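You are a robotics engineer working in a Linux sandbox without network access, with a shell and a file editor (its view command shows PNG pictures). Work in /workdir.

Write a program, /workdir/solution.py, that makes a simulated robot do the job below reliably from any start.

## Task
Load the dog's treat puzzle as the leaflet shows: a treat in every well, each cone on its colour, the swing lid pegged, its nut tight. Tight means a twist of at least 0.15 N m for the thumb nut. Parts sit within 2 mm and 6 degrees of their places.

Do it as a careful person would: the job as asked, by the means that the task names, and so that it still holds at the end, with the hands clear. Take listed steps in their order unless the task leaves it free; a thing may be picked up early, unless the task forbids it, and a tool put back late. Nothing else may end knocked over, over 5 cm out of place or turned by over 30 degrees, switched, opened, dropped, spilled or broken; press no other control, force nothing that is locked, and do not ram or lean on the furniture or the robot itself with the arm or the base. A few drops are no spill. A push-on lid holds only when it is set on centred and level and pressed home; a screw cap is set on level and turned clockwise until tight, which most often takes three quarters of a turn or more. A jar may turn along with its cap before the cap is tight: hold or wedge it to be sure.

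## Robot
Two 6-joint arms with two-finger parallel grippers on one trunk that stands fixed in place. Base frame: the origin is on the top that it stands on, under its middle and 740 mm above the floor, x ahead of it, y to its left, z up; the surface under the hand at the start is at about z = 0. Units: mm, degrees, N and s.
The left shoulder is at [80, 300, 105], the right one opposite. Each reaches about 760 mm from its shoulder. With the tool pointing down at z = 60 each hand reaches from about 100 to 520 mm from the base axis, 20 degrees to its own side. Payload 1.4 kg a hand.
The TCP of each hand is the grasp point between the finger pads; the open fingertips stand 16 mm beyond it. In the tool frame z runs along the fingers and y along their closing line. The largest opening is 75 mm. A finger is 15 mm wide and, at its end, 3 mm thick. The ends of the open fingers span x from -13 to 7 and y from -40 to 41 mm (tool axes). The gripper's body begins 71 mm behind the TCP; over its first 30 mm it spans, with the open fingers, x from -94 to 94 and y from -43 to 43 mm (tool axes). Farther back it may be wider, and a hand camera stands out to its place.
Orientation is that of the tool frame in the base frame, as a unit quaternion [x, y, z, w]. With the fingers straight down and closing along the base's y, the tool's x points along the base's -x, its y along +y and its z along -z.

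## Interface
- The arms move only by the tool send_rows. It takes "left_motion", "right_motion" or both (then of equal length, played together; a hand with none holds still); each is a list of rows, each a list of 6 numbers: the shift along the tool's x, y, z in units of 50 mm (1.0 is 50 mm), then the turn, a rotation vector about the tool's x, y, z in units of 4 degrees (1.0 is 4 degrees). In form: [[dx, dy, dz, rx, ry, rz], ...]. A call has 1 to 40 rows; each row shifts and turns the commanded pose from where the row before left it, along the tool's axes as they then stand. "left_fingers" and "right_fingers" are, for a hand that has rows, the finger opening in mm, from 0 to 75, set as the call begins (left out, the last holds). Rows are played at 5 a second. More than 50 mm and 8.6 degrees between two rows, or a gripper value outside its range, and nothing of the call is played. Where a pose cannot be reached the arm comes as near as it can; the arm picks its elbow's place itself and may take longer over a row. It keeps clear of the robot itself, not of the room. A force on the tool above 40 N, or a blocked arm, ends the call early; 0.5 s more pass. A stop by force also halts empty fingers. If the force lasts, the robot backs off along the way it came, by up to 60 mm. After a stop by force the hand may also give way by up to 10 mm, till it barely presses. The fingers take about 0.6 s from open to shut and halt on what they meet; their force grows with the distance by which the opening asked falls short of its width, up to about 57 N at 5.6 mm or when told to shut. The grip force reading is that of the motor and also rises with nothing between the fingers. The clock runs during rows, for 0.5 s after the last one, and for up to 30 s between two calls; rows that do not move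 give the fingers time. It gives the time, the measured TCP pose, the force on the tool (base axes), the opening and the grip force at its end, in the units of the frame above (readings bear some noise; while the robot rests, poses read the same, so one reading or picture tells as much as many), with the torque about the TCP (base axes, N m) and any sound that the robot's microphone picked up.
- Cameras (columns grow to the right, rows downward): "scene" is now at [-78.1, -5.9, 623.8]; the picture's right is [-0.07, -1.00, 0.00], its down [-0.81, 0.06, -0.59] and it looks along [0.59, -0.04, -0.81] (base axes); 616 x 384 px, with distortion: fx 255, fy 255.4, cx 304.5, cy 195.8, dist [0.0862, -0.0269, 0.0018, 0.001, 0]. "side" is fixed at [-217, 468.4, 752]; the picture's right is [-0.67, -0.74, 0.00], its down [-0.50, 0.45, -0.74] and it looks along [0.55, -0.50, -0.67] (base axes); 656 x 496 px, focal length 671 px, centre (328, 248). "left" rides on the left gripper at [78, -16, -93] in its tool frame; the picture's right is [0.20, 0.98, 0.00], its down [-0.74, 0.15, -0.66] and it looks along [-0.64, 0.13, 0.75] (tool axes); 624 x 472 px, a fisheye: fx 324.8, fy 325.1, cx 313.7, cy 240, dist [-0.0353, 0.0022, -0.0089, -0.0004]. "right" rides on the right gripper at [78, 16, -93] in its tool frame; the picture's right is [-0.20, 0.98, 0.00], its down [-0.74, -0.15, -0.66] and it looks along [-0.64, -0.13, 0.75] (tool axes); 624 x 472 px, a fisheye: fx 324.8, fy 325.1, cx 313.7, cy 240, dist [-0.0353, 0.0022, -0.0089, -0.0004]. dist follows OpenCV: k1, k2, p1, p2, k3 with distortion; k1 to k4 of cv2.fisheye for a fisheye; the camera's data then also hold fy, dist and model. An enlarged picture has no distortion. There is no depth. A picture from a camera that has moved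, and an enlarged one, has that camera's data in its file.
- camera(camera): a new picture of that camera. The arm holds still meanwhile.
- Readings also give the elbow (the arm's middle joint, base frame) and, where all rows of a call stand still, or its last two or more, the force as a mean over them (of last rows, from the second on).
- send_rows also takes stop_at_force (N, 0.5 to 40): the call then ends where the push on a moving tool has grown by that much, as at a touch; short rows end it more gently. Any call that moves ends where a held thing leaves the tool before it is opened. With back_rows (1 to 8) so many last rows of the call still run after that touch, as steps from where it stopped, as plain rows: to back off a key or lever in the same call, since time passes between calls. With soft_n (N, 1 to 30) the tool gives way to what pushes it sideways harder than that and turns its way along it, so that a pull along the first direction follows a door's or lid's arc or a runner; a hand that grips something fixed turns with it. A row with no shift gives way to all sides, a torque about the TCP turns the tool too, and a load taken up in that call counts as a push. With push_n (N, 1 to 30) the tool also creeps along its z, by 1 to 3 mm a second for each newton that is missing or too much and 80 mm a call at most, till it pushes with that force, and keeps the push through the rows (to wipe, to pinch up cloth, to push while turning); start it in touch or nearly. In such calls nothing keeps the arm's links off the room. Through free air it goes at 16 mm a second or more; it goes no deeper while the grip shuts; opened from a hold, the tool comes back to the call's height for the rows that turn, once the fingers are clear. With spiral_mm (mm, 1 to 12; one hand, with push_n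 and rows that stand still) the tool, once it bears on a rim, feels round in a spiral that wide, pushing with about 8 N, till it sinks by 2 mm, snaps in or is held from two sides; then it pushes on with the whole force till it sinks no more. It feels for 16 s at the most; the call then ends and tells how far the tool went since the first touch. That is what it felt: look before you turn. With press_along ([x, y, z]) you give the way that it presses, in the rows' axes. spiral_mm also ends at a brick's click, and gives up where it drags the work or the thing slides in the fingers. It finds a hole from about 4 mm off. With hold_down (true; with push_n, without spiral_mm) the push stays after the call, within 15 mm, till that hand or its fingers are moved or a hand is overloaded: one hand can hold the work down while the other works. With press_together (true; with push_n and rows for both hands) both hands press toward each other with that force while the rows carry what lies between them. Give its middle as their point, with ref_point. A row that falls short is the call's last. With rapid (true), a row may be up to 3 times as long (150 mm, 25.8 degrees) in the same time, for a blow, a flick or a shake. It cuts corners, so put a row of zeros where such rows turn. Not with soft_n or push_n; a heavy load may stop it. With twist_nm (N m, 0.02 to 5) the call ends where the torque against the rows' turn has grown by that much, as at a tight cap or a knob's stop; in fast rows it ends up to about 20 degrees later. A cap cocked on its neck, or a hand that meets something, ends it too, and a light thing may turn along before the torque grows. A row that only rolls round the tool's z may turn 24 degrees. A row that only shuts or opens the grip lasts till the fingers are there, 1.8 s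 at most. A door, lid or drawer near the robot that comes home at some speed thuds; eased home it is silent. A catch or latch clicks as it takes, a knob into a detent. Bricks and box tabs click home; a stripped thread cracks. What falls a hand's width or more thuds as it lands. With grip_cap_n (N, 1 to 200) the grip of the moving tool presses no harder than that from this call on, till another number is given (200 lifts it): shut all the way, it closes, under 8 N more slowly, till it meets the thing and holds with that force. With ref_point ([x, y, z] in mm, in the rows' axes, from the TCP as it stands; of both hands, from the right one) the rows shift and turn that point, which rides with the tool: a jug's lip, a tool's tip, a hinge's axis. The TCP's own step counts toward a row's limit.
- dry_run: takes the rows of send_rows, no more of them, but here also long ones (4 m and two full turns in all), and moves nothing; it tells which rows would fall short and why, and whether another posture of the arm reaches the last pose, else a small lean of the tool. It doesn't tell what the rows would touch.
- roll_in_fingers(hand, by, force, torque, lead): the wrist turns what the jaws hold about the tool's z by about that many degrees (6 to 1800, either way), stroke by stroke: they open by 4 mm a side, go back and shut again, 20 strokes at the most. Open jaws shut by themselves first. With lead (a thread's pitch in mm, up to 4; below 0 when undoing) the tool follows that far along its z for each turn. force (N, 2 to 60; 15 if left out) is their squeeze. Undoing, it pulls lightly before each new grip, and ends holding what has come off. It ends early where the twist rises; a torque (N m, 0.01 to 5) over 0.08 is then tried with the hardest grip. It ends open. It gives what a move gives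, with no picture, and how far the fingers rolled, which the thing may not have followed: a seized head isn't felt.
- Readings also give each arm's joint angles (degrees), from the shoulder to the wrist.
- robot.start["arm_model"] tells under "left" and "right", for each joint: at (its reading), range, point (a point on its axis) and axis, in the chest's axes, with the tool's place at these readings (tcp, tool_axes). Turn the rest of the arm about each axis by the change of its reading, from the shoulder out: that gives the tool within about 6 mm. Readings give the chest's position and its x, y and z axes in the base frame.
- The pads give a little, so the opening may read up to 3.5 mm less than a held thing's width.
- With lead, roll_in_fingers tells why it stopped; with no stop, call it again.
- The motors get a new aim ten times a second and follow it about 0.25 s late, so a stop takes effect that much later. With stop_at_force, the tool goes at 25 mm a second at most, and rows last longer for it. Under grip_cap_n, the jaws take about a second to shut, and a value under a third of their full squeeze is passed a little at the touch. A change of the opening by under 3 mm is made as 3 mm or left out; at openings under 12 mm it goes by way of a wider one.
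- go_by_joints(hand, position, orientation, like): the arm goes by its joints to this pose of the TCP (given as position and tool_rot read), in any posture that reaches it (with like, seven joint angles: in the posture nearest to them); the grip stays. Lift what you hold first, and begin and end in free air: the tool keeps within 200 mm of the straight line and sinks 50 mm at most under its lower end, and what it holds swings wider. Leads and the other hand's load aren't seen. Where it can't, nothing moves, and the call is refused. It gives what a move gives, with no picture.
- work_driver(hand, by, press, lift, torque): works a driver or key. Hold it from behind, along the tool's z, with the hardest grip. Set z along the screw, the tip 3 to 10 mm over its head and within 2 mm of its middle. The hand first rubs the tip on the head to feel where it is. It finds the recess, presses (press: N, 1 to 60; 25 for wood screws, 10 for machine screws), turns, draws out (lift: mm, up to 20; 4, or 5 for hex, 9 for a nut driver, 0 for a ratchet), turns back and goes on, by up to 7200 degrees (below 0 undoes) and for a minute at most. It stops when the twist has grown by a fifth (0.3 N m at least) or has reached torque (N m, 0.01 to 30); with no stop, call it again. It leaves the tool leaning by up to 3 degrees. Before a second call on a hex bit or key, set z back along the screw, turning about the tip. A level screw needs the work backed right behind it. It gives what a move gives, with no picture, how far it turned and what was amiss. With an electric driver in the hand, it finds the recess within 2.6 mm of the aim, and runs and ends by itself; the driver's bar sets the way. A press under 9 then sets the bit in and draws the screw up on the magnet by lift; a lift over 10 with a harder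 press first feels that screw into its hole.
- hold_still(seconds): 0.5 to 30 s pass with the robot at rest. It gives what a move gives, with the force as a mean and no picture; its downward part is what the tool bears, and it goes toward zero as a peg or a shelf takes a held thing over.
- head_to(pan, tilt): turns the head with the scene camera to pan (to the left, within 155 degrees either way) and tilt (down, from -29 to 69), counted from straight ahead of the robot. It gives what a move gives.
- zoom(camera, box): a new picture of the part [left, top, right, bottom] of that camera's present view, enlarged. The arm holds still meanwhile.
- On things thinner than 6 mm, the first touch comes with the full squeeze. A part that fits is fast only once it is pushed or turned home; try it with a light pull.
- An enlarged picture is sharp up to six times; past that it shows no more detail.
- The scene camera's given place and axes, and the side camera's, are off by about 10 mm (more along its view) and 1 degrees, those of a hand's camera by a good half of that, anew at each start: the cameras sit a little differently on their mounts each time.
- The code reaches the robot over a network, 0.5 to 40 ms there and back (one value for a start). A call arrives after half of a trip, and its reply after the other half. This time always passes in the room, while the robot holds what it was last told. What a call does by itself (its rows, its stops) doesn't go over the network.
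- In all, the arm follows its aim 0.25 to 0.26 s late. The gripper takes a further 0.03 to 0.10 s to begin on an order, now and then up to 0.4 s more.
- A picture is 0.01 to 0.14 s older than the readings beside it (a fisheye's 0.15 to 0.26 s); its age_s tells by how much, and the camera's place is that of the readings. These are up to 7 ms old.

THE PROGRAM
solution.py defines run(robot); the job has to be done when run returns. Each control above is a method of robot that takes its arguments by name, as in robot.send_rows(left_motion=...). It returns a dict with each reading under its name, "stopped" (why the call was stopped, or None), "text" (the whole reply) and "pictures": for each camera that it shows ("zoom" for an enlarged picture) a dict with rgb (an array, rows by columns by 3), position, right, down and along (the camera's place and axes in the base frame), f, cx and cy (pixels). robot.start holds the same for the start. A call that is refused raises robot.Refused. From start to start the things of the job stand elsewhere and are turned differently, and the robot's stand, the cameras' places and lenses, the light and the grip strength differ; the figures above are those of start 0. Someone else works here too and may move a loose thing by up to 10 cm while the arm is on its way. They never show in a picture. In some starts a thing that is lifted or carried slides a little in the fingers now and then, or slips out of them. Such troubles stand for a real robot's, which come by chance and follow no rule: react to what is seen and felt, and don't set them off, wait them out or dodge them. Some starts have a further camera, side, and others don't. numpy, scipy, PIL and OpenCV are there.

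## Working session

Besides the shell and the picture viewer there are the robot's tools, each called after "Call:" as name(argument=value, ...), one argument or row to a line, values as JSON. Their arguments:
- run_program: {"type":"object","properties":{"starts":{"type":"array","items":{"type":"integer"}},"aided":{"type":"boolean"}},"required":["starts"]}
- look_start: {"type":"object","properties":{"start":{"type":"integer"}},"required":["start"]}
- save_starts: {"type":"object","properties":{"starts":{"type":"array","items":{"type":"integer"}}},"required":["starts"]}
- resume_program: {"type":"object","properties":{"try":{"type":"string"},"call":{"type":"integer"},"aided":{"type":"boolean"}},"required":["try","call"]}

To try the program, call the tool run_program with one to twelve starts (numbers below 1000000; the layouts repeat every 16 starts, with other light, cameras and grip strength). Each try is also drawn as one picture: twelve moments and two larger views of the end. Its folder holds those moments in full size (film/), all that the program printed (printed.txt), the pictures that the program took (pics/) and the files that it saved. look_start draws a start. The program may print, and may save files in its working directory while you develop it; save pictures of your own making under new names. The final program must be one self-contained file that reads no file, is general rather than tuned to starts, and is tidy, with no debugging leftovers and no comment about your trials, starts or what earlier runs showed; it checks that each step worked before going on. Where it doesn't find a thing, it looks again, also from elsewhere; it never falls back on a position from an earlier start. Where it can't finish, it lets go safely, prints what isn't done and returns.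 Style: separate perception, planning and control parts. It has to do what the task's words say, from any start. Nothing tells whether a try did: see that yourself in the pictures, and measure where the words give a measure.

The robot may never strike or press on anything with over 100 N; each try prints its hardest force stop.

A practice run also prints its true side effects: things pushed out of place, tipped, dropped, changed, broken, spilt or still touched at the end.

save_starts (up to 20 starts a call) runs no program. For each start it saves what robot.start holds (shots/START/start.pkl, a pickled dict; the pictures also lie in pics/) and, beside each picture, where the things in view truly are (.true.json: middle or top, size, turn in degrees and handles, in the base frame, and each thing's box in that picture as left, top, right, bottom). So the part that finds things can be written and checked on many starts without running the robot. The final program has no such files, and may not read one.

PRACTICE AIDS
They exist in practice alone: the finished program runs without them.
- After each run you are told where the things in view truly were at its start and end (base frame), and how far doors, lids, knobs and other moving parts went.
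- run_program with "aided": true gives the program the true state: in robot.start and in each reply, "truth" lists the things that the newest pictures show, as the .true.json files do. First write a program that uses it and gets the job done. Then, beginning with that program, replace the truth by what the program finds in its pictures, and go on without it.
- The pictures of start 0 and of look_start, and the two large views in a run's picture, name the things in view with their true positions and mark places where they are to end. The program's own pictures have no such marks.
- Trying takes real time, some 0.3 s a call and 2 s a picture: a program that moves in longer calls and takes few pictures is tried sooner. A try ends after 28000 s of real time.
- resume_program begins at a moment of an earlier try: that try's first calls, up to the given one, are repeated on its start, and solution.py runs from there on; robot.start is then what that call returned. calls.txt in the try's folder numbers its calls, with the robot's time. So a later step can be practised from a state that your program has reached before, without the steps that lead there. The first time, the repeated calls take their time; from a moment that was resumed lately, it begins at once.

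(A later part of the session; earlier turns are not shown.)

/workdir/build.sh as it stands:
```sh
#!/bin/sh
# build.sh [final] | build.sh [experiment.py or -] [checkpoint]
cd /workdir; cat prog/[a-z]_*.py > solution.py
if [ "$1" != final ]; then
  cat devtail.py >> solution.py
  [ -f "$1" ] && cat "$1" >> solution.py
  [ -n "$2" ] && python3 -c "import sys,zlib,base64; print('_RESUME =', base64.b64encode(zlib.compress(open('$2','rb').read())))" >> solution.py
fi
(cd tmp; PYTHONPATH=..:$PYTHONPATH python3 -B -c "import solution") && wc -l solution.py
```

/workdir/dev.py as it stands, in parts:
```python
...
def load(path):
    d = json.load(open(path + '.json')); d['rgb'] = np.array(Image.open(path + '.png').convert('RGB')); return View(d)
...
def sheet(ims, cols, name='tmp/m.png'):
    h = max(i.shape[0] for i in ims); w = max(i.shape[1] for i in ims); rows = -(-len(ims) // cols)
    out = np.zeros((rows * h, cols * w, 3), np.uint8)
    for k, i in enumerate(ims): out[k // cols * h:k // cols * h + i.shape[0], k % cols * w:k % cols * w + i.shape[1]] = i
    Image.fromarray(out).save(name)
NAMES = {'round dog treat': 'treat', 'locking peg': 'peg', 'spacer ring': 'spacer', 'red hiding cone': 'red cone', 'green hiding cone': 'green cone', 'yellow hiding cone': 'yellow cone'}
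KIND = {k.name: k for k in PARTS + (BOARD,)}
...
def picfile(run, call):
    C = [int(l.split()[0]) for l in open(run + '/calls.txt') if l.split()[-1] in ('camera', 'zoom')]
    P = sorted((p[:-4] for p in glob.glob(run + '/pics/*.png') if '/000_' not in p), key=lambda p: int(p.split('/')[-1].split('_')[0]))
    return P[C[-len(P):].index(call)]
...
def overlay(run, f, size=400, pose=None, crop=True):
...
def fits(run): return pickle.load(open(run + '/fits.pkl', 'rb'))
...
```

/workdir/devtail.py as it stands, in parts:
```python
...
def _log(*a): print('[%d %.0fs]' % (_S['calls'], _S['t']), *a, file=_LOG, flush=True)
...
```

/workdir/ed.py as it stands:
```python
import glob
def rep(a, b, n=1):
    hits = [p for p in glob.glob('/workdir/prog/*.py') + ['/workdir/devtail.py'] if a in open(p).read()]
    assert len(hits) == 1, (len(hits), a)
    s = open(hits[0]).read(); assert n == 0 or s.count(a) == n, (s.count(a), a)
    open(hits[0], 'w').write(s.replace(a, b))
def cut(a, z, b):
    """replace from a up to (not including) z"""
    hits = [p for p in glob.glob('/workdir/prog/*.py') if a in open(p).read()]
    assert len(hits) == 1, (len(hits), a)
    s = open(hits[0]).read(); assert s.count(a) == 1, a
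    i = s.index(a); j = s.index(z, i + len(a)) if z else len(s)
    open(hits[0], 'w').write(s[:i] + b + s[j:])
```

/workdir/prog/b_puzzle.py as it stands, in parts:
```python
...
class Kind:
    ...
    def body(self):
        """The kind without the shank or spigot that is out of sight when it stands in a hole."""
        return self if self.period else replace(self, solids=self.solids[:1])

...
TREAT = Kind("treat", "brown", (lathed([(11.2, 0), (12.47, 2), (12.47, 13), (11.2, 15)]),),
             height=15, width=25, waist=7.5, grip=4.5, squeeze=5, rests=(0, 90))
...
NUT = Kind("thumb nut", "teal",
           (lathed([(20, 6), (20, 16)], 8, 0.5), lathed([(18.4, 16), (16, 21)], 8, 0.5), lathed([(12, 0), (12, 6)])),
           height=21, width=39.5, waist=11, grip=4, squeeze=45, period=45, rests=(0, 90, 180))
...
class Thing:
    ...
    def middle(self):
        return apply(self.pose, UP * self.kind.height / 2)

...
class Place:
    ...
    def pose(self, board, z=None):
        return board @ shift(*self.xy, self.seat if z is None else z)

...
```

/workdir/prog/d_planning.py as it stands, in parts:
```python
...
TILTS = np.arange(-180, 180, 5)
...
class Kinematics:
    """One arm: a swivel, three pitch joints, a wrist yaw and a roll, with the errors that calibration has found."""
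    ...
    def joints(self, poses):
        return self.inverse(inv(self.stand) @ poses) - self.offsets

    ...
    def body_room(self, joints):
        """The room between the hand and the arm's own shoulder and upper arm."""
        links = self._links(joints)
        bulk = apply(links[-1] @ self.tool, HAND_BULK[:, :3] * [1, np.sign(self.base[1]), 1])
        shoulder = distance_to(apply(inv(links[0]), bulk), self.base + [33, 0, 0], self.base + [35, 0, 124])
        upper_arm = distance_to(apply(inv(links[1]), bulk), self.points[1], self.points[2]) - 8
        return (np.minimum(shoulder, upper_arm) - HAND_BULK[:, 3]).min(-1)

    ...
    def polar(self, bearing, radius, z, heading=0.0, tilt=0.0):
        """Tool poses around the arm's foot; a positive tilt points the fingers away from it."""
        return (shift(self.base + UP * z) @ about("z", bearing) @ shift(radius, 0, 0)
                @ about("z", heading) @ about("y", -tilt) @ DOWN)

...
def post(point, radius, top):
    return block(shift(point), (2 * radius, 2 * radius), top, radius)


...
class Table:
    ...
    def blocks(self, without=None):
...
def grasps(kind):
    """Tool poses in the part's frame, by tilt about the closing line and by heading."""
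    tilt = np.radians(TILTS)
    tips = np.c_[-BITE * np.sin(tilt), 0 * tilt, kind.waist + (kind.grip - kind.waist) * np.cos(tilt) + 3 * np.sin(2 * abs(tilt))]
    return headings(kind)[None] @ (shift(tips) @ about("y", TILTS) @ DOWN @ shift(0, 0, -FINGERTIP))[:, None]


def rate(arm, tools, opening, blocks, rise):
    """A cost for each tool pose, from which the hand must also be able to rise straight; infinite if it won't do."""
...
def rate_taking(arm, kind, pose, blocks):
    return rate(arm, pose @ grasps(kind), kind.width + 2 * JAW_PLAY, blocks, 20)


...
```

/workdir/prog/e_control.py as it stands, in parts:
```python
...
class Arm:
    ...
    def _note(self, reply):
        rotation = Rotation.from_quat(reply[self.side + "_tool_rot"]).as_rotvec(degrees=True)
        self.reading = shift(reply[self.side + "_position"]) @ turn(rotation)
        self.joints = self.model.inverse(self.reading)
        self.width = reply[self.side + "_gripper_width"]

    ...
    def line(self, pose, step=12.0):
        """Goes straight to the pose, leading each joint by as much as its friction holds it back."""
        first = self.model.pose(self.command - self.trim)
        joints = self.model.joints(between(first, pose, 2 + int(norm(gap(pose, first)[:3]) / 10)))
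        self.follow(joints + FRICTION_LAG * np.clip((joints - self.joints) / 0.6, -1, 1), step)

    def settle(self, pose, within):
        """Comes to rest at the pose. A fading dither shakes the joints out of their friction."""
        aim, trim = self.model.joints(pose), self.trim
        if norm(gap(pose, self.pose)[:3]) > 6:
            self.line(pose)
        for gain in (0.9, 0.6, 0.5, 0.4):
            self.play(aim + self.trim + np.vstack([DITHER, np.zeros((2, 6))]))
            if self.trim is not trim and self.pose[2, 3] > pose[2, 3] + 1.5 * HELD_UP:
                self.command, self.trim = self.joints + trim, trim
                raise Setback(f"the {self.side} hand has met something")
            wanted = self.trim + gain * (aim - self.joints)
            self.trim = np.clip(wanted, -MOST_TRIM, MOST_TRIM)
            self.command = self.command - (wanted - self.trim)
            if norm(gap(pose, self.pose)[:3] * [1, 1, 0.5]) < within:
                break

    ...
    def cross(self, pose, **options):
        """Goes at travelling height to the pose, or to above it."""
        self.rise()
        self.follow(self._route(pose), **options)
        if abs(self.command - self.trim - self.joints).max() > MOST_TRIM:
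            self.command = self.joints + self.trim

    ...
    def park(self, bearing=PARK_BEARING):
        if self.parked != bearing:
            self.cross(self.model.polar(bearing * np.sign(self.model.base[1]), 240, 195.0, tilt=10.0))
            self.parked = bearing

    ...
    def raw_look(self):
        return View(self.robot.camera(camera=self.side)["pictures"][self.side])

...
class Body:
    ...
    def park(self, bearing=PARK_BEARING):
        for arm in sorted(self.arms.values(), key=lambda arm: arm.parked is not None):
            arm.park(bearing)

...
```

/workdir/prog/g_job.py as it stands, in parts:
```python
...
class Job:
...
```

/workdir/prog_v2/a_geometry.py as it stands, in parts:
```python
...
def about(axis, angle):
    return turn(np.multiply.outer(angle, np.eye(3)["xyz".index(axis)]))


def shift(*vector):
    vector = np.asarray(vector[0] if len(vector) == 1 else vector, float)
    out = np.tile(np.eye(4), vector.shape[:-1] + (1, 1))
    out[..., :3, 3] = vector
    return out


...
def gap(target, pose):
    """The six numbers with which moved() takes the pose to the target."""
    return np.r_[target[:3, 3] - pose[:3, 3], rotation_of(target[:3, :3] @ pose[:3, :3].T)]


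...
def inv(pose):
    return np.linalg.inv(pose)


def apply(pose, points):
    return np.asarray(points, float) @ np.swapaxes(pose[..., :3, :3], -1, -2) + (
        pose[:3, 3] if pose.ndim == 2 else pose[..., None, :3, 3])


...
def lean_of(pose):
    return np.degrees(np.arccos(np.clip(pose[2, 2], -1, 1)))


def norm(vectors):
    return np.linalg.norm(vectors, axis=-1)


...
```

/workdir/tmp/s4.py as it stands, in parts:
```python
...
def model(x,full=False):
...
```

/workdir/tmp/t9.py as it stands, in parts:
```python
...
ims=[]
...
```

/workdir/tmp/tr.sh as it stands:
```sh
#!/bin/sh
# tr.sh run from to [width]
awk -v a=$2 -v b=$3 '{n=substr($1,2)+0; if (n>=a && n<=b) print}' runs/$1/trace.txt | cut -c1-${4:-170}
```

```bash
cd /workdir && cat runs/029_start19/trace.txt
```

```text
[0 0s] left start [77.99, -17.32, -93.27]
[0 0s] right start [76.57, 15.42, -93.3]
[1 0s] left first [77.99, -17.32, -93.27]
[3 1s] left still [77.99, -17.32, -93.27]
[6 6s] left settled [77.75, -17.01, -93.32]
[6 6s] Traceback (most recent call last):
  File "solution.py", line 1909, in run
    try: _resumed(robot, _restore(robot, _zl.decompress(_b64.b64decode(_RESUME)))) if _RESUME else _run(robot)
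                                                                                                   ~~~~^^^^^^^
  File "solution.py", line 1924, in _run
    arm.settle(p @ about('z', 20 * k), 5); probe('settled')
    ~~~~~~~~~~^^^^^^^^^^^^^^^^^^^^^^^^^^^
  File "solution.py", line 1846, in g
    out = f(*a, **k)
  File "solution.py", line 1227, in settle
    self.play(aim + self.trim + np.vstack([DITHER, np.zeros((2, 6))]))
    ~~~~~~~~~^^^^^^^^^^^^^^^^^^^^^^^^^^^^^^^^^^^^^^^^^^^^^^^^^^^^^^^^^
  File "solution.py", line 1197, in play
    reply = self._send(self._rows(part), **options)
  File "solution.py", line 1188, in _send
    reply = self.robot.send_rows(**{self.side + "_motion": rows.tolist()}, **options)
  File "solution.py", line 1832, in call
    r = getattr(s._r, k)(**kw); _S['calls'] += 1; _S['t'] = r.get('time_s', _S['t'])
           ~~~~~~~~~~~~^^
Refused: row 1 steps farther than a row can; nothing moved
```

```bash
cd /workdir && PYTHONPATH=.:$PYTHONPATH python3 - <<'EOF'
from ed import *
rep("        if norm(gap(pose, self.pose)[:3]) > 6:\n            self.line(pose)", "        if norm(gap(pose, self.pose)) > 6:\n            self.line(pose)")
EOF
cat > exp/e16.py <<'EOF'

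def _run(robot):
    job = Job(robot); job.table.leaflet = shift(900, 0, 0)
    for side, arm in job.body.arms.items():
        def probe(tag):
            v = arm.raw_look(); _log(side, tag, 'tool', (inv(arm.reading) @ v.pose)[:3, 3].round(2).tolist(), 'base', (v.eye - (arm.reading @ shift(77.5, -16 * np.sign(arm.model.base[1]), -93.3))[:3, 3]).round(2).tolist())
        probe('first')
        s = np.sign(arm.model.base[1])
        for b, r, h in [(0, 300, 0), (0, 300, 0), (0, 300, 60), (0, 300, -60), (-30, 390, 0), (40, 230, 0), (0, 300, 0)]:
            p = arm.model.polar(b * s, r, 130.0, h)
            arm.cross(p); probe('crossed'); arm.settle(p, 5); probe('settled %d %d %d' % (b, r, h))
        _r = robot.hold_still(seconds=5); arm._note(_r); probe('held')
        arm.park()
EOF
./build.sh exp/e16.py
```

```text
1924 solution.py
```

Call:
run_program(
  starts=[19],
)

```text
start 19: the program ran to its end; ended at 33 s after 22 calls; force stops 0; side effects: none; picture: runs/030_start19/film.png
truly, at the start (base frame, mm): puzzle board middle [370.0, 92.0, 33.0], turned -90.0 degrees; round dog treat middle [314.0, 455.0, 12.0], turned 101.0 degrees; round dog treat middle [175.0, 371.0, 8.0], turned 159.0 degrees; round dog treat middle [215.0, 431.0, 8.0], turned 146.0 degrees; round dog treat middle [318.0, 394.0, 12.0], turned 158.0 degrees; round dog treat middle [344.0, 327.0, 12.0], turned 167.0 degrees; red hiding cone middle [389.0, 493.0, 24.0], turned 4.0 degrees; yellow hiding cone middle [395.0, 423.0, 24.0], turned -128.0 degrees; green hiding cone middle [445.0, 290.0, 24.0], turned -13.0 degrees; swing lid middle [414.0, -181.0, 10.0], turned -89.0 degrees; spacer ring middle [343.0, -103.0, 9.0], turned -89.0 degrees;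 locking peg middle [310.0, -203.0, 25.0], turned -89.0 degrees; locking peg middle [311.0, -265.0, 25.0], turned -89.0 degrees; thumb nut middle [202.0, -60.0, 11.0], turned -51.0 degrees; treat puzzle parts tray middle [354.0, -182.0, 9.0], turned -89.0 degrees; teal t-shirt middle [184.0, 696.0, 46.0], its own corners (two of the hem, then the upper outer ends) [[141.0, 598.0, 2.0], [160.0, 630.0, 1.0], [224.0, 600.0, 30.0], [209.0, 600.0, 4.0]], the middle of its top edge [205.0, 755.0, 79.0], 13% lying open
truly, at the end (base frame, mm): puzzle board middle [370.0, 92.0, 33.0], turned -90.0 degrees; round dog treat middle [314.0, 455.0, 12.0], turned 101.0 degrees; round dog treat middle [175.0, 371.0, 8.0], turned 159.0 degrees; round dog treat middle [215.0, 431.0, 8.0], turned 146.0 degrees; round dog treat middle [318.0, 394.0, 12.0], turned 158.0 degrees; round dog treat middle [344.0, 327.0, 12.0], turned 167.0 degrees; red hiding cone middle [389.0, 493.0, 24.0], turned 4.0 degrees; yellow hiding cone middle [395.0, 423.0, 24.0], turned -128.0 degrees; green hiding cone middle [445.0, 290.0, 24.0], turned -13.0 degrees; swing lid middle [414.0, -181.0, 10.0], turned -89.0 degrees; spacer ring middle [343.0, -103.0, 9.0], turned -89.0 degrees; locking peg middle [310.0, -203.0, 25.0], turned -89.0 degrees; locking peg middle [311.0, -265.0, 25.0], turned -89.0 degrees; thumb nut middle [202.0, -60.0, 11.0], turned -51.0 degrees; treat puzzle parts tray middle [354.0, -182.0, 9.0], turned -89.0 degrees; treat puzzle leaflet middle [608.0, 40.0, 133.0], turned -93.0 degrees
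g
    out = f(*a, **k)
  File "solution.py", line 1227, in settle
    self.play(aim + self.trim + np.vstack([DITHER, np.zeros((2, 6))]))
    ~~~~~~~~~^^^^^^^^^^^^^^^^^^^^^^^^^^^^^^^^^^^^^^^^^^^^^^^^^^^^^^^^^
  File "solution.py", line 1203, in play
    raise Setback(f"the {self.side} arm was stopped: {reply['stopped'] or 'out of reach'}")
<run_path>.Setback: the left arm was stopped: out of reach
```

```bash
cd /workdir && cat runs/030_start19/trace.txt
```

```text
[1 0s] left first tool [77.99, -17.32, -93.27] base [-0.5, -1.32, -0.03]
[3 3s] left crossed tool [77.59, -17.02, -93.71] base [-0.1, -1.01, 0.42]
[5 6s] left settled 0 300 0 tool [77.6, -17.67, -93.33] base [-0.1, -1.67, 0.04]
[7 7s] left crossed tool [77.6, -17.67, -93.33] base [-0.1, -1.67, 0.04]
[9 11s] left settled 0 300 0 tool [77.81, -17.29, -92.92] base [-0.31, -1.29, -0.38]
[11 14s] left crossed tool [78.63, -16.16, -93.16] base [-0.43, -1.06, -0.14]
[13 17s] left settled 0 300 60 tool [78.59, -16.53, -93.6] base [-0.09, -1.21, 0.29]
[15 22s] left crossed tool [76.57, -16.82, -93.45] base [-0.24, -1.22, 0.15]
[17 25s] left settled 0 300 -60 tool [76.61, -16.67, -93.75] base [-0.14, -1.1, 0.45]
[19 28s] left crossed tool [77.17, -17.3, -93.2] base [-0.36, -1.3, -0.05]
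[22 33s] SETBACK the left arm was stopped: out of reach
[22 33s] Traceback (most recent call last):
  File "solution.py", line 1909, in run
    try: _resumed(robot, _restore(robot, _zl.decompress(_b64.b64decode(_RESUME)))) if _RESUME else _run(robot)
                                                                                                   ~~~~^^^^^^^
  File "solution.py", line 1922, in _run
    arm.cross(p); probe('crossed'); arm.settle(p, 5); probe('settled %d %d %d' % (b, r, h))
                                    ~~~~~~~~~~^^^^^^
  File "solution.py", line 1846, in g
    out = f(*a, **k)
  File "solution.py", line 1227, in settle
    self.play(aim + self.trim + np.vstack([DITHER, np.zeros((2, 6))]))
    ~~~~~~~~~^^^^^^^^^^^^^^^^^^^^^^^^^^^^^^^^^^^^^^^^^^^^^^^^^^^^^^^^^
  File "solution.py", line 1203, in play
    raise Setback(f"the {self.side} arm was stopped: {reply['stopped'] or 'out of reach'}")
<run_path>.Setback: the left arm was stopped: out of reach
```

```bash
cd /workdir && tmp/tr.sh 028_start17 860 1010 230 | grep -v -E "locate_held|locate_board|settle"; echo; tmp/tr.sh 028_start19 795 815 170; echo; tmp/tr.sh 028_start19 1080 1220 200 | grep -v -E "locate_board"
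```

```text
[860 1494s] dry_run | left hand would fall short: row 18, 19, 20, 21, 22, 23 (row 18: the arm would meet the robot's body; short by 10.0 mm and 0.0 degrees; no clear posture reaches the last pose from here)
[861 1494s] dry_run | left hand would fall short: row 21, 22 (row 21: the arm would meet the robot's body; short by 17.0 mm and 0.0 degrees; no clear posture reaches the last pose from here)
[864 1500s] locate_resting spacer q=1.00/100/1 [-1.5  1.1 -0.7  0.  -0.  -0. ] at [107.4   8.   -0.7] lean 0
[870 1512s] locate_resting spacer q=0.92/110/1 [ 1.7 -1.5  0.9 -0.1  0.   0. ] at [109.1   6.5   0.2] lean 0
[872 1515s] lower left 0.6 [-0.1  0.5]
[873 1517s] grip width 30.9 hold [ 0.5 -0.  19.1] tilt 0 q [ 81.  19. 106.  54.  91.   4.]
[917 1585s] lower left 15.7 [-0.6  0.4]
[918 1590s] send_rows | left joints allow a turn about the tool's z of: [10.0, -230.0] the left tool went since the first touch: [6.4, 2.7, -11.8] stopped in row 3 (left hand): it sank and bears again, or is held from two sides; t
[919 1591s] lower left 2.7 [-0.9  0.1]
[924 1596s] locate_placed spacer NONE q=0.11/12/1 
[924 1596s] inspect False
[924 1596s] SETBACK the spacer does not sit in its place
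[936 1605s] survey thumb nut(224,-209|0.4|L89) red cone(342,364|0.0) yellow cone(437,390|0.0) green cone(419,303|0.0)
[967 1650s] search thumb nut(224,-209|0.4|L89) red cone(342,364|0.0) yellow cone(437,390|0.0) green cone(419,303|0.0) spacer(233,679|4.2) swing lid(419,115|2.5) spacer(510,80|1.2) peg(473,-31|3.5) swing lid(464,165|0.8) treat(209,
[967 1650s] plan_move ==== left spacer from [233.  678.9   0. ] to (0.0, 36.0) cost 5.3
[971 1656s] locate_resting spacer NONE q=0.07/9/2  at False lean False
[971 1656s] SETBACK the spacer is not where it was seen
[981 1659s] survey thumb nut(123,609|3.8) thumb nut(225,-209|0.5|L89) red cone(342,364|0.0) yellow cone(437,390|0.0) green cone(419,303|0.0)

[798 1400s] locate_board q=0.91/536/1 [-0.  -0.   0.3  0.  -0.1 -0. ]
[799 1400s] locate_placed peg q=0.85/94/1 [ 0.3 -0.1  0.1 -0.  -0.   0. ]
[799 1400s] inspect True
[799 1400s] plan_move ==== left spacer from [ 334.2 -106.     4. ] to (0.0, 36.0) cost 1.8
[804 1416s] locate_resting spacer q=0.97/117/1 [-0.2 -0.1  0.5 -0.   0.   0. ] at [ 331.6 -109.     4.5] lean 0
[809 1423s] settle [-0.5 -1.1  3.1 -0.2  0.1  0.3] trim [-1.   0.3  0.6 -0.2 -1.2 -0.4]
[810 1423s] locate_resting spacer q=0.95/114/1 [ 1.6  0.4  1.4 -0.  -0.   0. ] at [ 333.1 -108.6    6. ] lean 0
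[811 1424s] lower left 12.0 [-0.6  1.3]
[811 1424s] SETBACK the fingers met something beside the spacer

[1082 1894s] locate_placed spacer q=0.83/99/1 [ 0.2  1.   0.1 -0.   0.  -0. ]
[1082 1894s] inspect True
[1082 1894s] plan_move ==== left thumb nut from [195.5 -63.4   0. ] to (0.0, 36.0) cost 0.3
[1085 1898s] locate_resting thumb nut q=0.96/126/1 [-1.4  0.4  0.1 -0.   0.  -3.7] at [191.6 -64.5   0.1] lean 0
[1090 1905s] settle [ 1.2  0.2  2.8 -0.2 -0.2 -0.4] trim [-1.5  0.5  0.7 -0.  -1.3 -0. ]
[1091 1905s] locate_resting thumb nut q=0.99/116/1 [ 1.3  0.4  0.8 -0.1 -0.  -0.3] at [192.9 -64.1   0.9] lean 0
[1092 1906s] lower left 15.8 [-1.1  1.2]
[1092 1906s] SETBACK the fingers met something beside the thumb nut
[1104 1916s] survey thumb nut(195,-63|0.0) spacer(26,371|1.8|L89) red cone(382,489|0.0) yellow cone(388,419|0.0) green cone(437,286|0.0)
[1104 1916s] plan_move ==== left thumb nut from [195.4 -63.4   0. ] to (0.0, 36.0) cost 1.3
[1107 1925s] locate_resting thumb nut q=0.98/128/1 [-1.3  0.3  0.  -0.  -0.  -0.1] at [192. -64.   0.] lean 0
[1113 1935s] settle [-1.   0.5  1.1 -0.  -0.  -0.3] trim [-1.4 -0.2  1.1  0.2 -1.1  0.1]
[1114 1935s] locate_resting thumb nut q=0.98/116/1 [ 1.  -0.1  1.1 -0.1 -0.   0.3] at [193.  -64.1   1.1] lean 0
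[1117 1938s] lower left -0.1 [ 0.2 -0.4]
[1118 1940s] grip width 38.4 hold [-0.3 -0.  19.9] tilt 0 q [67. 35. 80. 61. 92. 38.]
[1124 1949s] locate_held thumb nut q=0.98/72/1 [ 0.5 -0.3 -0.   0.1 -0.3 -0.3]
[1129 1958s] settle [ 0.2  0.5  0.6 -0.1 -0.1  0.1] trim [-1.5  0.1  0.9  0.3 -0.5 -0. ]
[1130 1958s] locate_held thumb nut q=0.97/72/1 [ 0.  -0.3  0.   0.1 -0.1 -0. ]
[1133 1965s] settle [ 0.5  0.2 -0.1  0.2 -0.1 -0.1] trim [-1.5  0.1  1.   0.1 -0.4 -0.1]
[1134 1965s] locate_held thumb nut q=0.95/71/1 [-0.1  0.1  0.   0.   0.   0.1]
[1138 1975s] settle [ 0.6 -0.5  0.2 -0.  -0.1  0.1] trim [-1.4  0.1  0.8  0.2 -0.5  0.1]
[1139 1975s] locate_held thumb nut q=0.95/71/1 [ 0.1  0.   0.   0.  -0.  -0.2]
[1141 1978s] settle [ 0.4  0.7 -0.5  0.2 -0.  -0.1] trim [-1.5  0.2  0.9  0.2 -0.3 -0. ]
[1142 1978s] locate_held thumb nut q=0.99/74/1 [-0.1 -0.1 -0.1  0.  -0.   0. ]
[1144 1982s] settle [-0.2 -0.3 -0.  -0.1 -0.  -0.3] trim [-1.4  0.   1.1  0.1 -0.4 -0.3]
[1145 1982s] locate_held thumb nut q=0.90/67/1 [ 0.1 -0.1  0.   0.  -0.   0. ]
[1147 1985s] settle [ 0.2  0.6  0.3 -0.   0.1  0.2] trim [-1.5  0.1  0.9  0.2 -0.5 -0.2]
[1148 1985s] locate_held thumb nut q=0.95/72/1 [-0.1 -0.2  0.2  0.  -0.1  0.1]
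[1150 1989s] settle [-0.5 -0.3 -0.7 -0.2  0.3 -0. ] trim [-1.5  0.1  0.9  0.3 -0.8 -0.3]
[1151 1989s] locate_held thumb nut q=0.93/69/1 [-0.1  0.1 -0.1  0.  -0.  -0.1]
[1154 1991s] lower left 4.9 [-1.3  0.9]
[1155 2008s] send_rows | left joints allow a turn about the tool's z of: [20.0, -220.0] the left tool went since the first touch: [-0.2, 0.0, 0.4]
[1156 2010s] lower left 3.1 [-2.  -1.5]
[1159 2013s] twist False 0.25 at 2/2 [ 0.6  0.6 -0.1  0.2  0.4  0.5] F [-1.5, 1.6, 7.0] M [0.1, -0.04, 0.01]
[1164 2017s] locate_placed thumb nut NONE q=0.36/42/3 
[1164 2017s] inspect False
[1164 2017s] SETBACK the thumb nut does not sit in its place
[1166 2020s] SOUND ['heard: thud, thud']
[1177 2029s] survey red cone(382,489|0.0) yellow cone(388,419|0.0) green cone(437,286|0.0)
[1208 2073s] search red cone(382,489|0.0) yellow cone(388,419|0.0) green cone(437,286|0.0) red cone(425,-472|3.9) treat(419,-35|1.0|L89) swing lid(400,135|4.2) thumb nut(250,619|2.8|L89) red cone(260,
[1208 2073s] plan_move ==== left thumb nut from [259.4 613.4  18.5] to (0.0, 36.0) cost 23.9
[1212 2082s] locate_resting thumb nut NONE q=0.34/52/6  at False lean False
[1212 2082s] SETBACK the thumb nut is not where it was seen
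```

```bash
cd /workdir && tmp/tr.sh 028_start22 455 740 250 | grep -v -E "locate_board|survey" | awk '/dry_run/{c++; if(c>1) next} !/dry_run/{c=0} {print}' | head -42; cat > tmp/t23.py <<'EOF'
exec(open('dev.py').read())
s=pickle.load(open('shots/8/start.pkl','rb')); k=Kinematics(s,'left'); print(k.limits.T, k.zero, k.points, k.tool[:3,3], s['arm_model']['left']['range'])
for p in sorted(glob.glob('shots/*/start.pkl'), key=lambda p:int(p.split('/')[1])):
    d=p[:-9]; T={}
    for j in glob.glob(d+'pics/*.true.json')+glob.glob(d+'*.true.json'):
        t=json.load(open(j)); t=t if isinstance(t,list) else t.get('things',t)
        for x in t:
            if 'middle' in x: T[x['name'],tuple(x['middle'])]=1
    out=[]
    for (n,m) in T:
        for f in (300,-300):
            r=np.hypot(m[0]-60,m[1]-f)
            if r<175: out.append('%s r=%.0f b=%.0f'%(NAMES.get(n,n),r,np.degrees(np.arctan2(m[1]-f,m[0]-60))*np.sign(f)))
    print(d,out)
EOF
PYTHONPATH=.:$PYTHONPATH python3 tmp/t23.py
```

```text
[465 705s] search thumb nut(147,-242|0.0) spacer(115,568|3.7|L89) thumb nut(262,470|2.0) yellow cone(430,222|0.0) green cone(426,137|0.0) red cone(381,348|0.0) spacer(270,521|2.0|L89) peg(468,-164|1.5) spacer(390,-183|4.0) spacer(240,460|4.1) spacer(
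[465 705s] plan_move ==== left thumb nut from [262.2 470.3   0. ] to [110.   0.   0.] cost 4.1
[469 713s] locate_resting thumb nut NONE q=0.38/45/6  at False lean False
[469 713s] SETBACK the thumb nut is not where it was seen
[479 716s] plan_move ==== left thumb nut from [261.7 471.6   0. ] to [110.   0.   0.] cost 4.8
[510 762s] search thumb nut(147,-242|0.0) spacer(115,569|4.1|L89) thumb nut(262,472|1.7) yellow cone(430,222|0.0) green cone(426,136|0.0) red cone(381,348|0.0) spacer(270,520|2.1|L89) peg(468,-165|1.5) spacer(239,464|3.9) spacer(379,-198|2.0) spacer(
[510 762s] plan_move ==== left thumb nut from [261.7 471.6   0. ] to [110.   0.   0.] cost 4.8
[514 771s] locate_resting thumb nut NONE q=0.35/46/6  at False lean False
[514 771s] SETBACK the thumb nut is not where it was seen
[524 774s] plan_move ==== left thumb nut from [ 146.8 -242.     0. ] to (0.0, 36.0) cost 6.8
[525 774s] dry_run | left hand would fall short: row 22 (row 22: the arm would meet the other arm; short by 11.0 mm and 0.0 degrees; no clear posture reaches the last pose from here; it does with the tool turned by [-3.0, 14.0, -6.0] degrees about th
[529 788s] locate_resting thumb nut q=1.00/121/1 [-0.  -0.3 -0.5 -0.  -0.   0. ] at [ 145.6 -240.1   -0.5] lean 0
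[530 788s] dry_run | left hand would fall short: row 15 (row 15: the arm would meet the robot's body; short by 11.0 mm and 0.0 degrees; no clear posture reaches the last pose from here; it does with the tool turned by [-3.0, 14.0, -6.0] degrees about
[534 794s] settle [-0.1  1.  -0.9  0.1 -0.2  0.1] trim [-0.  -0.5  1.1 -0.6  0.1  0. ]
[535 794s] locate_resting thumb nut q=1.00/130/1 [-0.  -0.3  1.7 -0.2  0.1 -0. ] at [ 145.5 -240.4    1.3] lean 0
[537 797s] lower left 4.8 [-1.5  2. ]
[537 797s] SETBACK the fingers met something beside the thumb nut
[550 810s] plan_move ==== left thumb nut from [ 146.8 -241.9    0. ] to (0.0, 36.0) cost 7.8
[551 810s] dry_run | left hand would fall short: row 22 (row 22: the arm would meet the other arm; short by 11.0 mm and 0.0 degrees; no clear posture reaches the last pose from here; it does with the tool turned by [-3.0, 14.0, -6.0] degrees about th
[555 824s] locate_resting thumb nut q=1.00/121/1 [ 0.3  0.2  0.3 -0.  -0.   0.2] at [ 145.1 -240.9    0.3] lean 0
[556 824s] dry_run | left hand would fall short: row 15 (row 15: the arm would meet the robot's body; short by 11.0 mm and 0.0 degrees; no clear posture reaches the last pose from here; it does with the tool turned by [-3.0, 14.0, -6.0] degrees about
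[560 830s] settle [ 0.2 -0.5  2.3 -0.3  0.  -0.1] trim [-0.1 -0.7  1.1 -0.6 -0.  -0.1]
[561 830s] locate_resting thumb nut q=0.99/136/1 [ 0.6  0.4  1.1 -0.2  0.1 -0.2] at [ 145.8 -240.5    1.3] lean 0
[563 833s] lower left 4.5 [-0.3  1.4]
[563 833s] SETBACK the fingers met something beside the thumb nut
[576 846s] plan_move ==== left thumb nut from [263.3 468.3   0. ] to [110.   0.   0.] cost 7.0
[607 893s] search thumb nut(147,-242|0.0) spacer(115,569|4.0|L89) thumb nut(263,468|3.0) yellow cone(430,222|0.0) green cone(426,136|0.0) red cone(381,348|0.0) spacer(270,521|1.9|L89) peg(468,-164|1.2) spacer(390,-183|2.6) spacer(238,464|3.7) spacer(
[607 893s] plan_move ==== left thumb nut from [263.3 468.3   0. ] to [110.   0.   0.] cost 7.0
[611 900s] locate_resting thumb nut NONE q=0.27/35/6  at False lean False
[611 900s] SETBACK the thumb nut is not where it was seen
[621 903s] plan_move ==== left thumb nut from [ 146.9 -241.9    0. ] to (0.0, 36.0) cost 8.8
[652 951s] search thumb nut(147,-242|0.0) spacer(116,571|4.0|L89) thumb nut(266,478|3.5) yellow cone(430,222|0.0) green cone(426,137|0.0) red cone(381,348|0.0) spacer(270,521|2.5|L89) peg(467,-164|1.6) spacer(389,-184|2.7) spacer(239,462|3.8) spacer(
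[652 951s] plan_move ==== left thumb nut from [ 146.9 -241.9    0. ] to (0.0, 36.0) cost 8.8
[654 956s] dry_run | left hand would fall short: row 21, 22 (row 21: the arm would meet the robot's body; short by 16.0 mm and 1.0 degrees; no clear posture reaches the last pose from here)
[658 966s] locate_resting thumb nut q=1.00/109/1 [ 0.3  0.3  0.3 -0.  -0.   0.2] at [ 145.5 -240.8    0.3] lean 0
[664 978s] settle [-1.9  0.1 -0.9  0.3  0.2 -0.5] trim [ 0.4  0.7  0.2 -0.4  0.3  0.2]
[665 978s] locate_resting thumb nut q=1.00/134/1 [-1.5  0.3  1.2 -0.2  0.  -0.4] at [ 144.  -240.5    1.5] lean 0
[666 979s] lower left 22.5 [-3.2  1.5]
[666 979s] SETBACK the fingers met something beside the thumb nut
[680 992s] plan_move ==== left thumb nut from [ 146.8 -241.9    0. ] to (0.0, 36.0) cost 9.8
[711 1039s] search thumb nut(147,-242|0.0) spacer(114,565|4.0|L89) yellow cone(429,222|0.0) green cone(426,137|0.0) red cone(381,348|0.0) spacer(270,521|1.8|L89) red cone(416,-634|3.6) peg(470,-165|1.7) spacer(392,-182|2.5) spacer(239,463|4.0) spacer
[711 1039s] plan_move ==== left thumb nut from [ 146.8 -241.9    0. ] to (0.0, 36.0) cost 9.8
[[-148.  -88.   20.  -88.    2. -118.]
 [ 173.  118.  175.   88.  178.  118.]] [ 0.   25.62 76.21 78.17 90.    0.  ] [[ 60.1  299.9   64.2 ]
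 [ 80.1  299.92 105.1 ]
 [194.3  299.9  343.2 ]
 [446.31 299.89 351.7 ]
 [485.85 299.92 277.65]
 [446.31 299.94 242.37]] [402.39 299.86 111.37] [[-148.0, 173.0], [-88.0, 118.0], [0.0, 0.0], [2.0, 175.0], [-88.0, 88.0], [2.0, 178.0], [-118.0, 118.0]]
shots/0/ []
shots/1/ []
shots/2/ []
shots/3/ []
shots/4/ []
shots/5/ []
shots/6/ []
shots/7/ []
shots/8/ []
shots/9/ []
shots/10/ []
shots/11/ []
shots/12/ []
shots/13/ []
shots/14/ []
shots/15/ []
```

```bash
cd /workdir; ls shots/8 shots/8/pics | head -20; f=$(find shots/8 -name "*scene*.true.json" | head -1); head -c 500 $f
```

```text
shots/8:
pics
start.pkl

shots/8/pics:
000_left.json
000_left.png
000_left.true.json
000_right.json
000_right.png
000_right.true.json
000_scene.json
000_scene.png
000_scene.true.json
000_side.json
000_side.png
000_side.true.json
{"time_s": 0.0, "things": [{"name": "puzzle board", "centre": [239.0, -91.0, 33.0], "size": [244.0, 156.0, 65.0], "yaw": -162.0, "tilt": 0, "foot_top_z": [0.0, 65.0], "box": [268, 135, 356, 227]}, {"name": "round dog treat", "centre": [291.0, 235.0, 12.0], "size": [25.0, 25.0, 15.0], "yaw": 11.0, "tilt": 0, "foot_top_z": [4.0, 19.0], "box": [182, 176, 193, 186]}, {"name": "round dog treat", "centre": [78.0, 159.0, 8.0], "size": [25.0, 25.0, 15.0], "yaw": 65.0, "tilt": 0, "foot_top_z": [0.0, 15.0
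```

```bash
cd /workdir && cat > tmp/t23.py <<'EOF'
exec(open('dev.py').read())
for n in range(16):
    T={}
    for j in glob.glob('shots/%d/pics/*.true.json'%n):
        for x in json.load(open(j))['things']:
            if 'centre' in x and NAMES.get(x['name'],x['name']) in KIND: T[x['name'],tuple(x['centre'])]=1
    out=[]
    for (nm,m) in T:
        for f in (300,-300):
            r=np.hypot(m[0]-60,m[1]-f)
            if r<185: out.append('%s r=%.0f b=%.0f'%(NAMES.get(nm,nm),r,np.degrees(np.arctan2(m[1]-f,m[0]-60))*np.sign(f)))
    print(n,len(T),out)
s=pickle.load(open('shots/8/start.pkl','rb')); k=Kinematics(s,'left')
for kind in (TREAT,NUT):
  for r in (80,90,100,110,120,130,140,150,160):
    P=shift(k.base)@about('z',-60)@shift(r,0,0)
    tools=P@grasps(kind); c=rate(k,tools,kind.width+10,[post(k.base,42,150)],20)
    i=np.unravel_index(c.argmin(),c.shape); j=k.joints(tools[i])
    print(kind.name,r,round(c.min(),1),'tilt',TILTS[i[0]],'q',j.round(),'room',k.body_room(j).round())
EOF
PYTHONPATH=.:$PYTHONPATH python3 tmp/t23.py
```

```text
0 13 []
1 13 ['treat r=135 b=48']
2 13 ['treat r=167 b=17', 'thumb nut r=161 b=-55']
3 13 ['treat r=135 b=32']
4 13 ['treat r=129 b=-68', 'treat r=163 b=19', 'thumb nut r=134 b=-2']
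5 13 []
6 13 ['thumb nut r=98 b=-38']
7 13 ['thumb nut r=116 b=-45']
8 13 ['treat r=142 b=-83', 'treat r=92 b=-124', 'thumb nut r=144 b=14']
9 13 ['treat r=177 b=-71', 'thumb nut r=162 b=-11']
10 13 ['treat r=160 b=40']
11 13 ['treat r=87 b=22', 'treat r=109 b=-61', 'thumb nut r=134 b=-23']
12 13 []
13 13 ['thumb nut r=92 b=-19']
14 13 ['treat r=140 b=51']
15 12 ['treat r=89 b=-35', 'thumb nut r=139 b=-37']
treat 80 10.3 tilt 40 q [ 31.  14. 136.  68.  80.  12.] room 16.0
treat 90 6.7 tilt 35 q [ 33.  10. 136.  67.  80.  15.] room 22.0
treat 100 4.7 tilt 30 q [ 35.   6. 137.  66.  80.  17.] room 27.0
treat 110 2.3 tilt 20 q [ 38.  -3. 139.  62.  82.  22.] room 25.0
treat 120 0.5 tilt 10 q [ 43. -12. 142.  58.  85.  28.] room 23.0
treat 130 0.2 tilt 5 q [ 46. -15. 143.  56.  87.  31.] room 27.0
treat 140 0.0 tilt 0 q [ 50. -17. 144.  54.  90.  35.] room 31.0
treat 150 0.0 tilt 0 q [ 53. -14. 141.  53.  90.  23.] room 29.0
treat 160 0.0 tilt 0 q [ 54. -11. 139.  52.  90.  24.] room 36.0
thumb nut 80 10.3 tilt 40 q [ 31.  14. 136.  68.  80.  12.] room 16.0
thumb nut 90 6.7 tilt 35 q [ 33.  10. 136.  67.  80.  15.] room 22.0
thumb nut 100 4.7 tilt 30 q [ 35.   6. 137.  66.  80.  17.] room 27.0
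thumb nut 110 2.3 tilt 20 q [ 38.  -3. 139.  62.  82.  22.] room 25.0
thumb nut 120 0.5 tilt 10 q [ 43. -12. 142.  58.  85.  28.] room 23.0
thumb nut 130 0.2 tilt 5 q [ 46. -15. 143.  56.  87.  31.] room 27.0
thumb nut 140 0.0 tilt 0 q [ 50. -17. 144.  54.  90.  35.] room 31.0
thumb nut 150 0.0 tilt 0 q [ 50. -15. 142.  53.  90.  35.] room 40.0
thumb nut 160 0.0 tilt 0 q [ 51. -12. 140.  52.  90.  36.] room 50.0
```

```bash
cd /workdir && cat >> dev.py <<'EOF'
import io
def ck(run, n):
    class R: Refused = RuntimeError
    class In(pickle.Unpickler):
        def persistent_load(s, p): return KIND[p[1]] if p[0] == 'kind' else R() if p[0] == 'robot' else globals()[p[1]] if p[0] == 'class' else np.zeros(p[1], np.float32)
    return In(open('runs/%s/ck_%d.pkl' % (run, n), 'rb')).load()[0]
def cks(run): return sorted(int(p.split('_')[-1][:-4]) for p in glob.glob('runs/%s/ck_*.pkl' % run))
EOF
cat > tmp/t24.py <<'EOF'
exec(open('dev.py').read())
for run,near,kind in [('028_start22',430,NUT),('028_start23',470,NUT),('028_start24',230,TREAT),('028_start25',190,TREAT)]:
    n=min(cks(run),key=lambda c:abs(c-near)); job=ck(run,n); T=job.table
    print(run,n,[(t.kind.name,t.middle[:2].round().tolist(),round(t.doubt,1),round(lean_of(t.pose))) for t in T.loose if t.kind is kind])
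    for t in T.loose:
        if t.kind is kind and t.doubt<1:
            for side,arm in job.body.models.items():
                c=rate_taking(arm,kind,t.pose,T.blocks(t)); c0=rate_taking(arm,kind,t.pose,[]); i=np.unravel_index(c.argmin(),c.shape)
                print('  ',side,'r',norm((t.middle-arm.base)[:2]).round(),'stand',arm.stand[:3,3],'true base',apply(arm.stand,arm.base),'cost',c.min().round(1),c0.min().round(1),TILTS[i[0]],arm.joints(t.pose@grasps(kind)[i]).round())
EOF
PYTHONPATH=.:$PYTHONPATH python3 tmp/t24.py; for s in 22 23 24 25; do grep -E "get_bearings" runs/028_start$s/trace.txt | cut -c1-60; grep -m1 survey runs/028_start$s/trace.txt | cut -c1-420; done
```

```text
028_start22 433 [('thumb nut', [147.0, -242.0], 0.0, 0), ('thumb nut', [262.0, 470.0], np.float64(2.0), 0)]
   left r 549.0 stand [-3.09  0.32 -3.66] true base [ 56.7  300.44  -1.94] cost 3.2 3.2 -25 [81. 52. 52. 53. 90.  3.]
   right r 104.0 stand [ 3.1  -0.32 -6.62] true base [  62.89 -300.24   -4.92] cost 5.9 5.3 30 [ 21.   9. 133.  69.  85.  11.]
028_start23 481 [('thumb nut', [121.0, -219.0], 0.0, 0), ('thumb nut', [240.0, 508.0], np.float64(2.9), 90)]
   left r 523.0 stand [-9.61  2.88 -8.39] true base [ 51.91 302.59  -5.42] cost 2.3 2.0 -20 [ 83.  57.  41.  65. 104.  44.]
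   right r 102.0 stand [ 9.67 -2.75 -7.98] true base [  71.2  -302.27   -5.27] cost 4.1 0.5 25 [ 30.  -1. 138.  58.  79.  22.]
028_start24 221 [('treat', [6.0, 224.0], 0.0, 0)]
   left r 93.0 stand [-5.12  0.46 -7.31] true base [ 55.93 300.2   -4.87] cost 10.5 5.8 35 [ 98.   9. 136.  70.  78.  13.]
   right r 527.0 stand [  5.17  -0.42 -11.9 ] true base [  66.21 -300.16   -9.37] cost 4.5 2.0 -25 [ 92.  58.  39.  70.  67. -62.]
028_start25 181 [('treat', [55.0, 175.0], 0.0, 0), ('treat', [305.0, 352.0], 0.0, 0)]
   left r 125.0 stand [ 0.36  0.95 -6.09] true base [ 59.6  301.23  -4.37] cost 1.0 0.0 10 [ 79. -10. 140.  59.  87.  26.]
   right r 475.0 stand [-0.35 -0.95 -8.84] true base [  58.88 -301.03   -6.69] cost 1.0 0.4 0 [  96.   46.   63.   71.   91. -103.]
   left r 251.0 stand [ 0.36  0.95 -6.09] true base [ 59.6  301.23  -4.37] cost 0.4 0.0 0 [-20.   4. 124.  52.  91.  69.]
   right r 697.0 stand [-0.35 -0.95 -8.84] true base [  58.88 -301.03   -6.69] cost inf inf -180 [ 72. 118.  15. 227.  92. -29.]
[53 119s] get_bearings board [346.7 -80.1] 172.7 trays [[360
[62 119s] survey swing lid(419,-356|0.0) thumb nut(147,-242|0.0) treat(308,267|0.0) treat(275,218|0.0) treat(181,81|0.0) treat(267,350|0.0) spacer(115,568|3.7|L89) thumb nut(262,470|2.0) peg(313,-376|0.0) peg(313,-437|0.0) spacer(348,-276|0.0) treat(326,186|0.0) yellow cone(430,222|0.0) green cone(426,137|0.0) red cone(381,348|0.0)
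[55 127s] get_bearings board [277.  -56.8] 6.3 trays [[327.5
[64 127s] survey swing lid(389,-309|0.0) peg(282,-327|0.0) peg(281,-389|0.0) thumb nut(121,-219|0.0) red cone(269,-560|3.5) treat(302,177|0.0) treat(254,140|0.0) treat(206,140|0.0) treat(259,363|0.0) spacer(318,-228|0.0) green cone(428,185|0.0) treat(437,347|0.0) thumb nut(240,508|2.9|L89) red cone(317,348|0.0) yellow cone(414,278|0.0)
[53 119s] get_bearings board [238.3 -88.8] -162.1 trays [[29
[62 119s] survey swing lid(362,-353|0.0) peg(257,-373|0.0) peg(257,-436|0.0) spacer(291,-273|0.0) thumb nut(202,-334|0.0) treat(288,237|0.0) treat(286,197|0.0) treat(76,160|0.0) treat(6,224|0.0) green cone(244,150|0.0) treat(433,195|0.7) yellow cone(352,201|0.0) thumb nut(206,463|3.6|L89) red cone(381,308|0.0)
[52 120s] get_bearings board [261.6 -81.2] -14.4 trays [[285
[61 120s] survey swing lid(347,-357|0.0) peg(240,-371|0.0) peg(236,-433|0.0) spacer(281,-274|0.0) thumb nut(216,-267|0.0) treat(302,217|0.0) treat(276,122|0.0) treat(206,91|0.0) treat(117,136|0.0) treat(305,352|0.0) yellow cone(360,237|0.0) green cone(360,146|0.0) thumb nut(208,468|1.6|L89) red cone(379,308|0.0)
```

```bash
cd /workdir && tmp/tr.sh 028_start28 118 330 210 | grep -v -E "locate_held|settle|locate_resting" | head -60
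```

```text
[122 209s] locate_board q=1.00/647/1 [ 0.2 -1.1  0.4 -0.  -0.1 -0.2]
[129 222s] locate_board q=0.99/629/1 [ 0.1  0.1  0.8 -0.  -0.1  0.1]
[133 229s] locate_board q=0.99/629/1 [-0.   0.1  0.8 -0.  -0.1  0. ]
[136 233s] locate_board q=0.99/627/1 [ 0.1  0.4  0.6 -0.  -0.   0.1]
[139 236s] locate_board q=0.98/627/1 [-0.4  0.1  0.9  0.  -0.  -0.1]
[143 241s] locate_board q=0.98/659/1 [ 0.2 -0.4  0.5 -0.  -0.1  0. ]
[144 241s] locate_placed treat NONE q=0.40/27/1 
[144 241s] inspect False
[144 241s] SETBACK the treat does not sit in its place
[147 246s] locate_board q=0.97/797/1 [ 1.8 -0.9  0.  -0.   0.   2.7]
[154 246s] survey swing lid(413,-103|0.0) thumb nut(257,-71|0.0) peg(309,-123|0.0) peg(309,-185|0.0) spacer(343,-23|0.1) treat(335,483|1.5|L89) red cone(406,569|0.0) yellow cone(291,466|0.0) green cone(394,395|
[154 246s] plan_move ==== left treat from [341.1 479.7  16.5] to [134.7  -5.3  12.5] cost 25.7
[185 296s] search swing lid(413,-103|0.0) thumb nut(257,-71|0.0) peg(309,-123|0.0) peg(309,-185|0.0) red cone(406,569|0.0) yellow cone(291,466|0.0) green cone(394,395|0.0) spacer(322,-633|4.0) spacer(343,-23|0.
[185 296s] plan_move ==== left treat from [330.4 571.    4. ] to (0.0, -40.0) cost 0.3
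[197 314s] lower left 1.1 [-0.8 -0.7]
[198 316s] grip width 23.4 hold [ 1.2 -0.  21.6] tilt 0 q [-44.  38.  76.  68.  89.  -4.]
[204 323s] locate_board q=0.98/637/1 [ 0.3  0.1  0.4 -0.1 -0.1 -0. ]
[209 329s] locate_board q=0.97/616/1 [ 0.  -0.4  0.7 -0.  -0.1 -0. ]
[213 334s] locate_board q=0.96/644/1 [-0.5  0.   0.7 -0.  -0.1 -0. ]
[214 334s] locate_placed treat NONE q=0.30/33/1 
[214 334s] inspect False
[214 334s] SETBACK the treat does not sit in its place
[218 340s] locate_board q=0.96/787/1 [ 4.3  1.6  0.  -0.  -0.   2.7]
[225 340s] survey swing lid(413,-103|0.0) thumb nut(257,-71|0.0) peg(309,-123|0.0) peg(309,-185|0.0) treat(391,173|0.3) spacer(343,-23|0.1) treat(335,483|1.5|L89) red cone(406,569|0.0) yellow cone(291,466|0.0) 
[227 346s] locate_board q=0.97/645/1 [ 0.5 -0.4 -0.4  0.1  0.1 -0.2]
[228 346s] locate_placed treat NONE q=0.26/28/1 
[228 346s] inspect False
[228 346s] plan_move ==== left treat from [341.1 479.7  16.5] to [110.  -37.5  12.5] cost 25.6
[231 355s] plan_move ==== left treat from [333.8 489.5   3.8] to (48.0, 36.0) cost 2.8
[262 397s] search swing lid(413,-103|0.0) thumb nut(257,-71|0.0) peg(309,-123|0.0) peg(309,-185|0.0) red cone(406,569|0.0) yellow cone(291,466|0.0) green cone(394,395|0.0) treat(391,173|0.3) spacer(343,-23|0.1)
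[262 397s] plan_move ==== left treat from [267.5 598.4   4. ] to (48.0, 36.0) cost 0.8
[273 411s] lower left 1.4 [0.8 0.4]
[274 413s] grip width 23.4 hold [-0.3  0.  21.9] tilt 0 q [-58.  31.  87.  64.  89.  38.]
[281 422s] locate_board q=0.95/645/1 [-0.5  0.3  0.  -0.  -0.1  0.1]
[286 428s] locate_board q=0.94/576/1 [0.4 0.2 0.1 0.1 0.  0.2]
[289 431s] locate_board q=0.94/577/1 [-0.1 -0.1  0.   0.   0.  -0. ]
[294 441s] locate_board q=0.95/578/1 [-0.   0.6  0.2  0.1  0.   0.1]
[299 452s] locate_board q=0.94/578/1 [-0.3 -0.4  0.3  0.1  0.  -0.1]
[303 456s] locate_board q=0.94/658/1 [-1.1  1.1  0.7  0.   0.1  0.1]
[304 456s] locate_placed treat q=0.80/61/1 [-0.6  0.8  0.   0.  -0.  -0. ]
[304 456s] inspect True
[304 456s] plan_move ==== left treat from [390.8 173.1  32. ] to (0.0, -40.0) cost 0.9
[313 469s] SETBACK the left arm was stopped: out of reach
[318 476s] locate_board NONE q=0.00/0/4 
[320 476s] locate_board NONE q=0.00/0/4 
[322 476s] locate_board NONE q=0.00/0/4 
[322 476s] SETBACK the board is not in sight
[324 476s] locate_board NONE q=0.00/0/4 
[326 476s] locate_board NONE q=0.00/0/4 
[328 476s] locate_board NONE q=0.00/0/4 
[328 476s] SETBACK the board is not in sight
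[330 476s] locate_board NONE q=0.00/0/4 
```

```bash
cd /workdir && cat > tmp/t25.py <<'EOF'
exec(open('dev.py').read())
run='runs/028_start28'; F=fits(run); ims=[]
for c,k in [(144,'treat'),(214,'treat'),(304,'treat')]:
    ims.append(overlay(run,[f for f in F if f['call']==c and f['kind']==k][0],460))
for c in (317,318,148):
    ims.append(cv2.resize(np.uint8(load(picfile(run,c)).image),(460,460*384//616)))
sheet(ims,3)
EOF
PYTHONPATH=.:$PYTHONPATH python3 tmp/t25.py; sed -n 305,320p runs/028_start28/calls.txt; grep "^\[154" runs/028_start28/trace.txt | head -1 | cut -c200-500;  tmp/tr.sh 028_start28 305 316 210
```

```text
305 456.8 s dry_run
306 458.3 s send_rows
307 458.3 s camera
308 458.8 s dry_run
309 462.7 s send_rows
310 464.1 s send_rows
311 467.4 s send_rows
312 467.4 s zoom
313 468.9 s send_rows
314 470.8 s send_rows
315 471.8 s send_rows
316 476.1 s send_rows
317 476.1 s camera
318 476.9 s zoom
319 477.6 s camera
320 478.6 s zoom
ne(394,395|0.0)
[307 458s] locate_resting treat q=0.59/65/8 [-2.2  0.1  1.9 -4.3  3.8  0. ] at [390.5 176.7  33.9] lean 6
[311 467s] settle [-0.1 -0.5 -0.6  0.  -0.2 -0.1] trim [ 0.5 -0.2  0.6 -0.5 -0.  -0. ]
[312 467s] locate_resting treat q=0.59/65/2 [-1.6 -4.9  3.2 16.2  9.6 -1.8] at [388.9 171.8  37.1] lean 18
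[313 469s] SETBACK the left arm was stopped: out of reach
```

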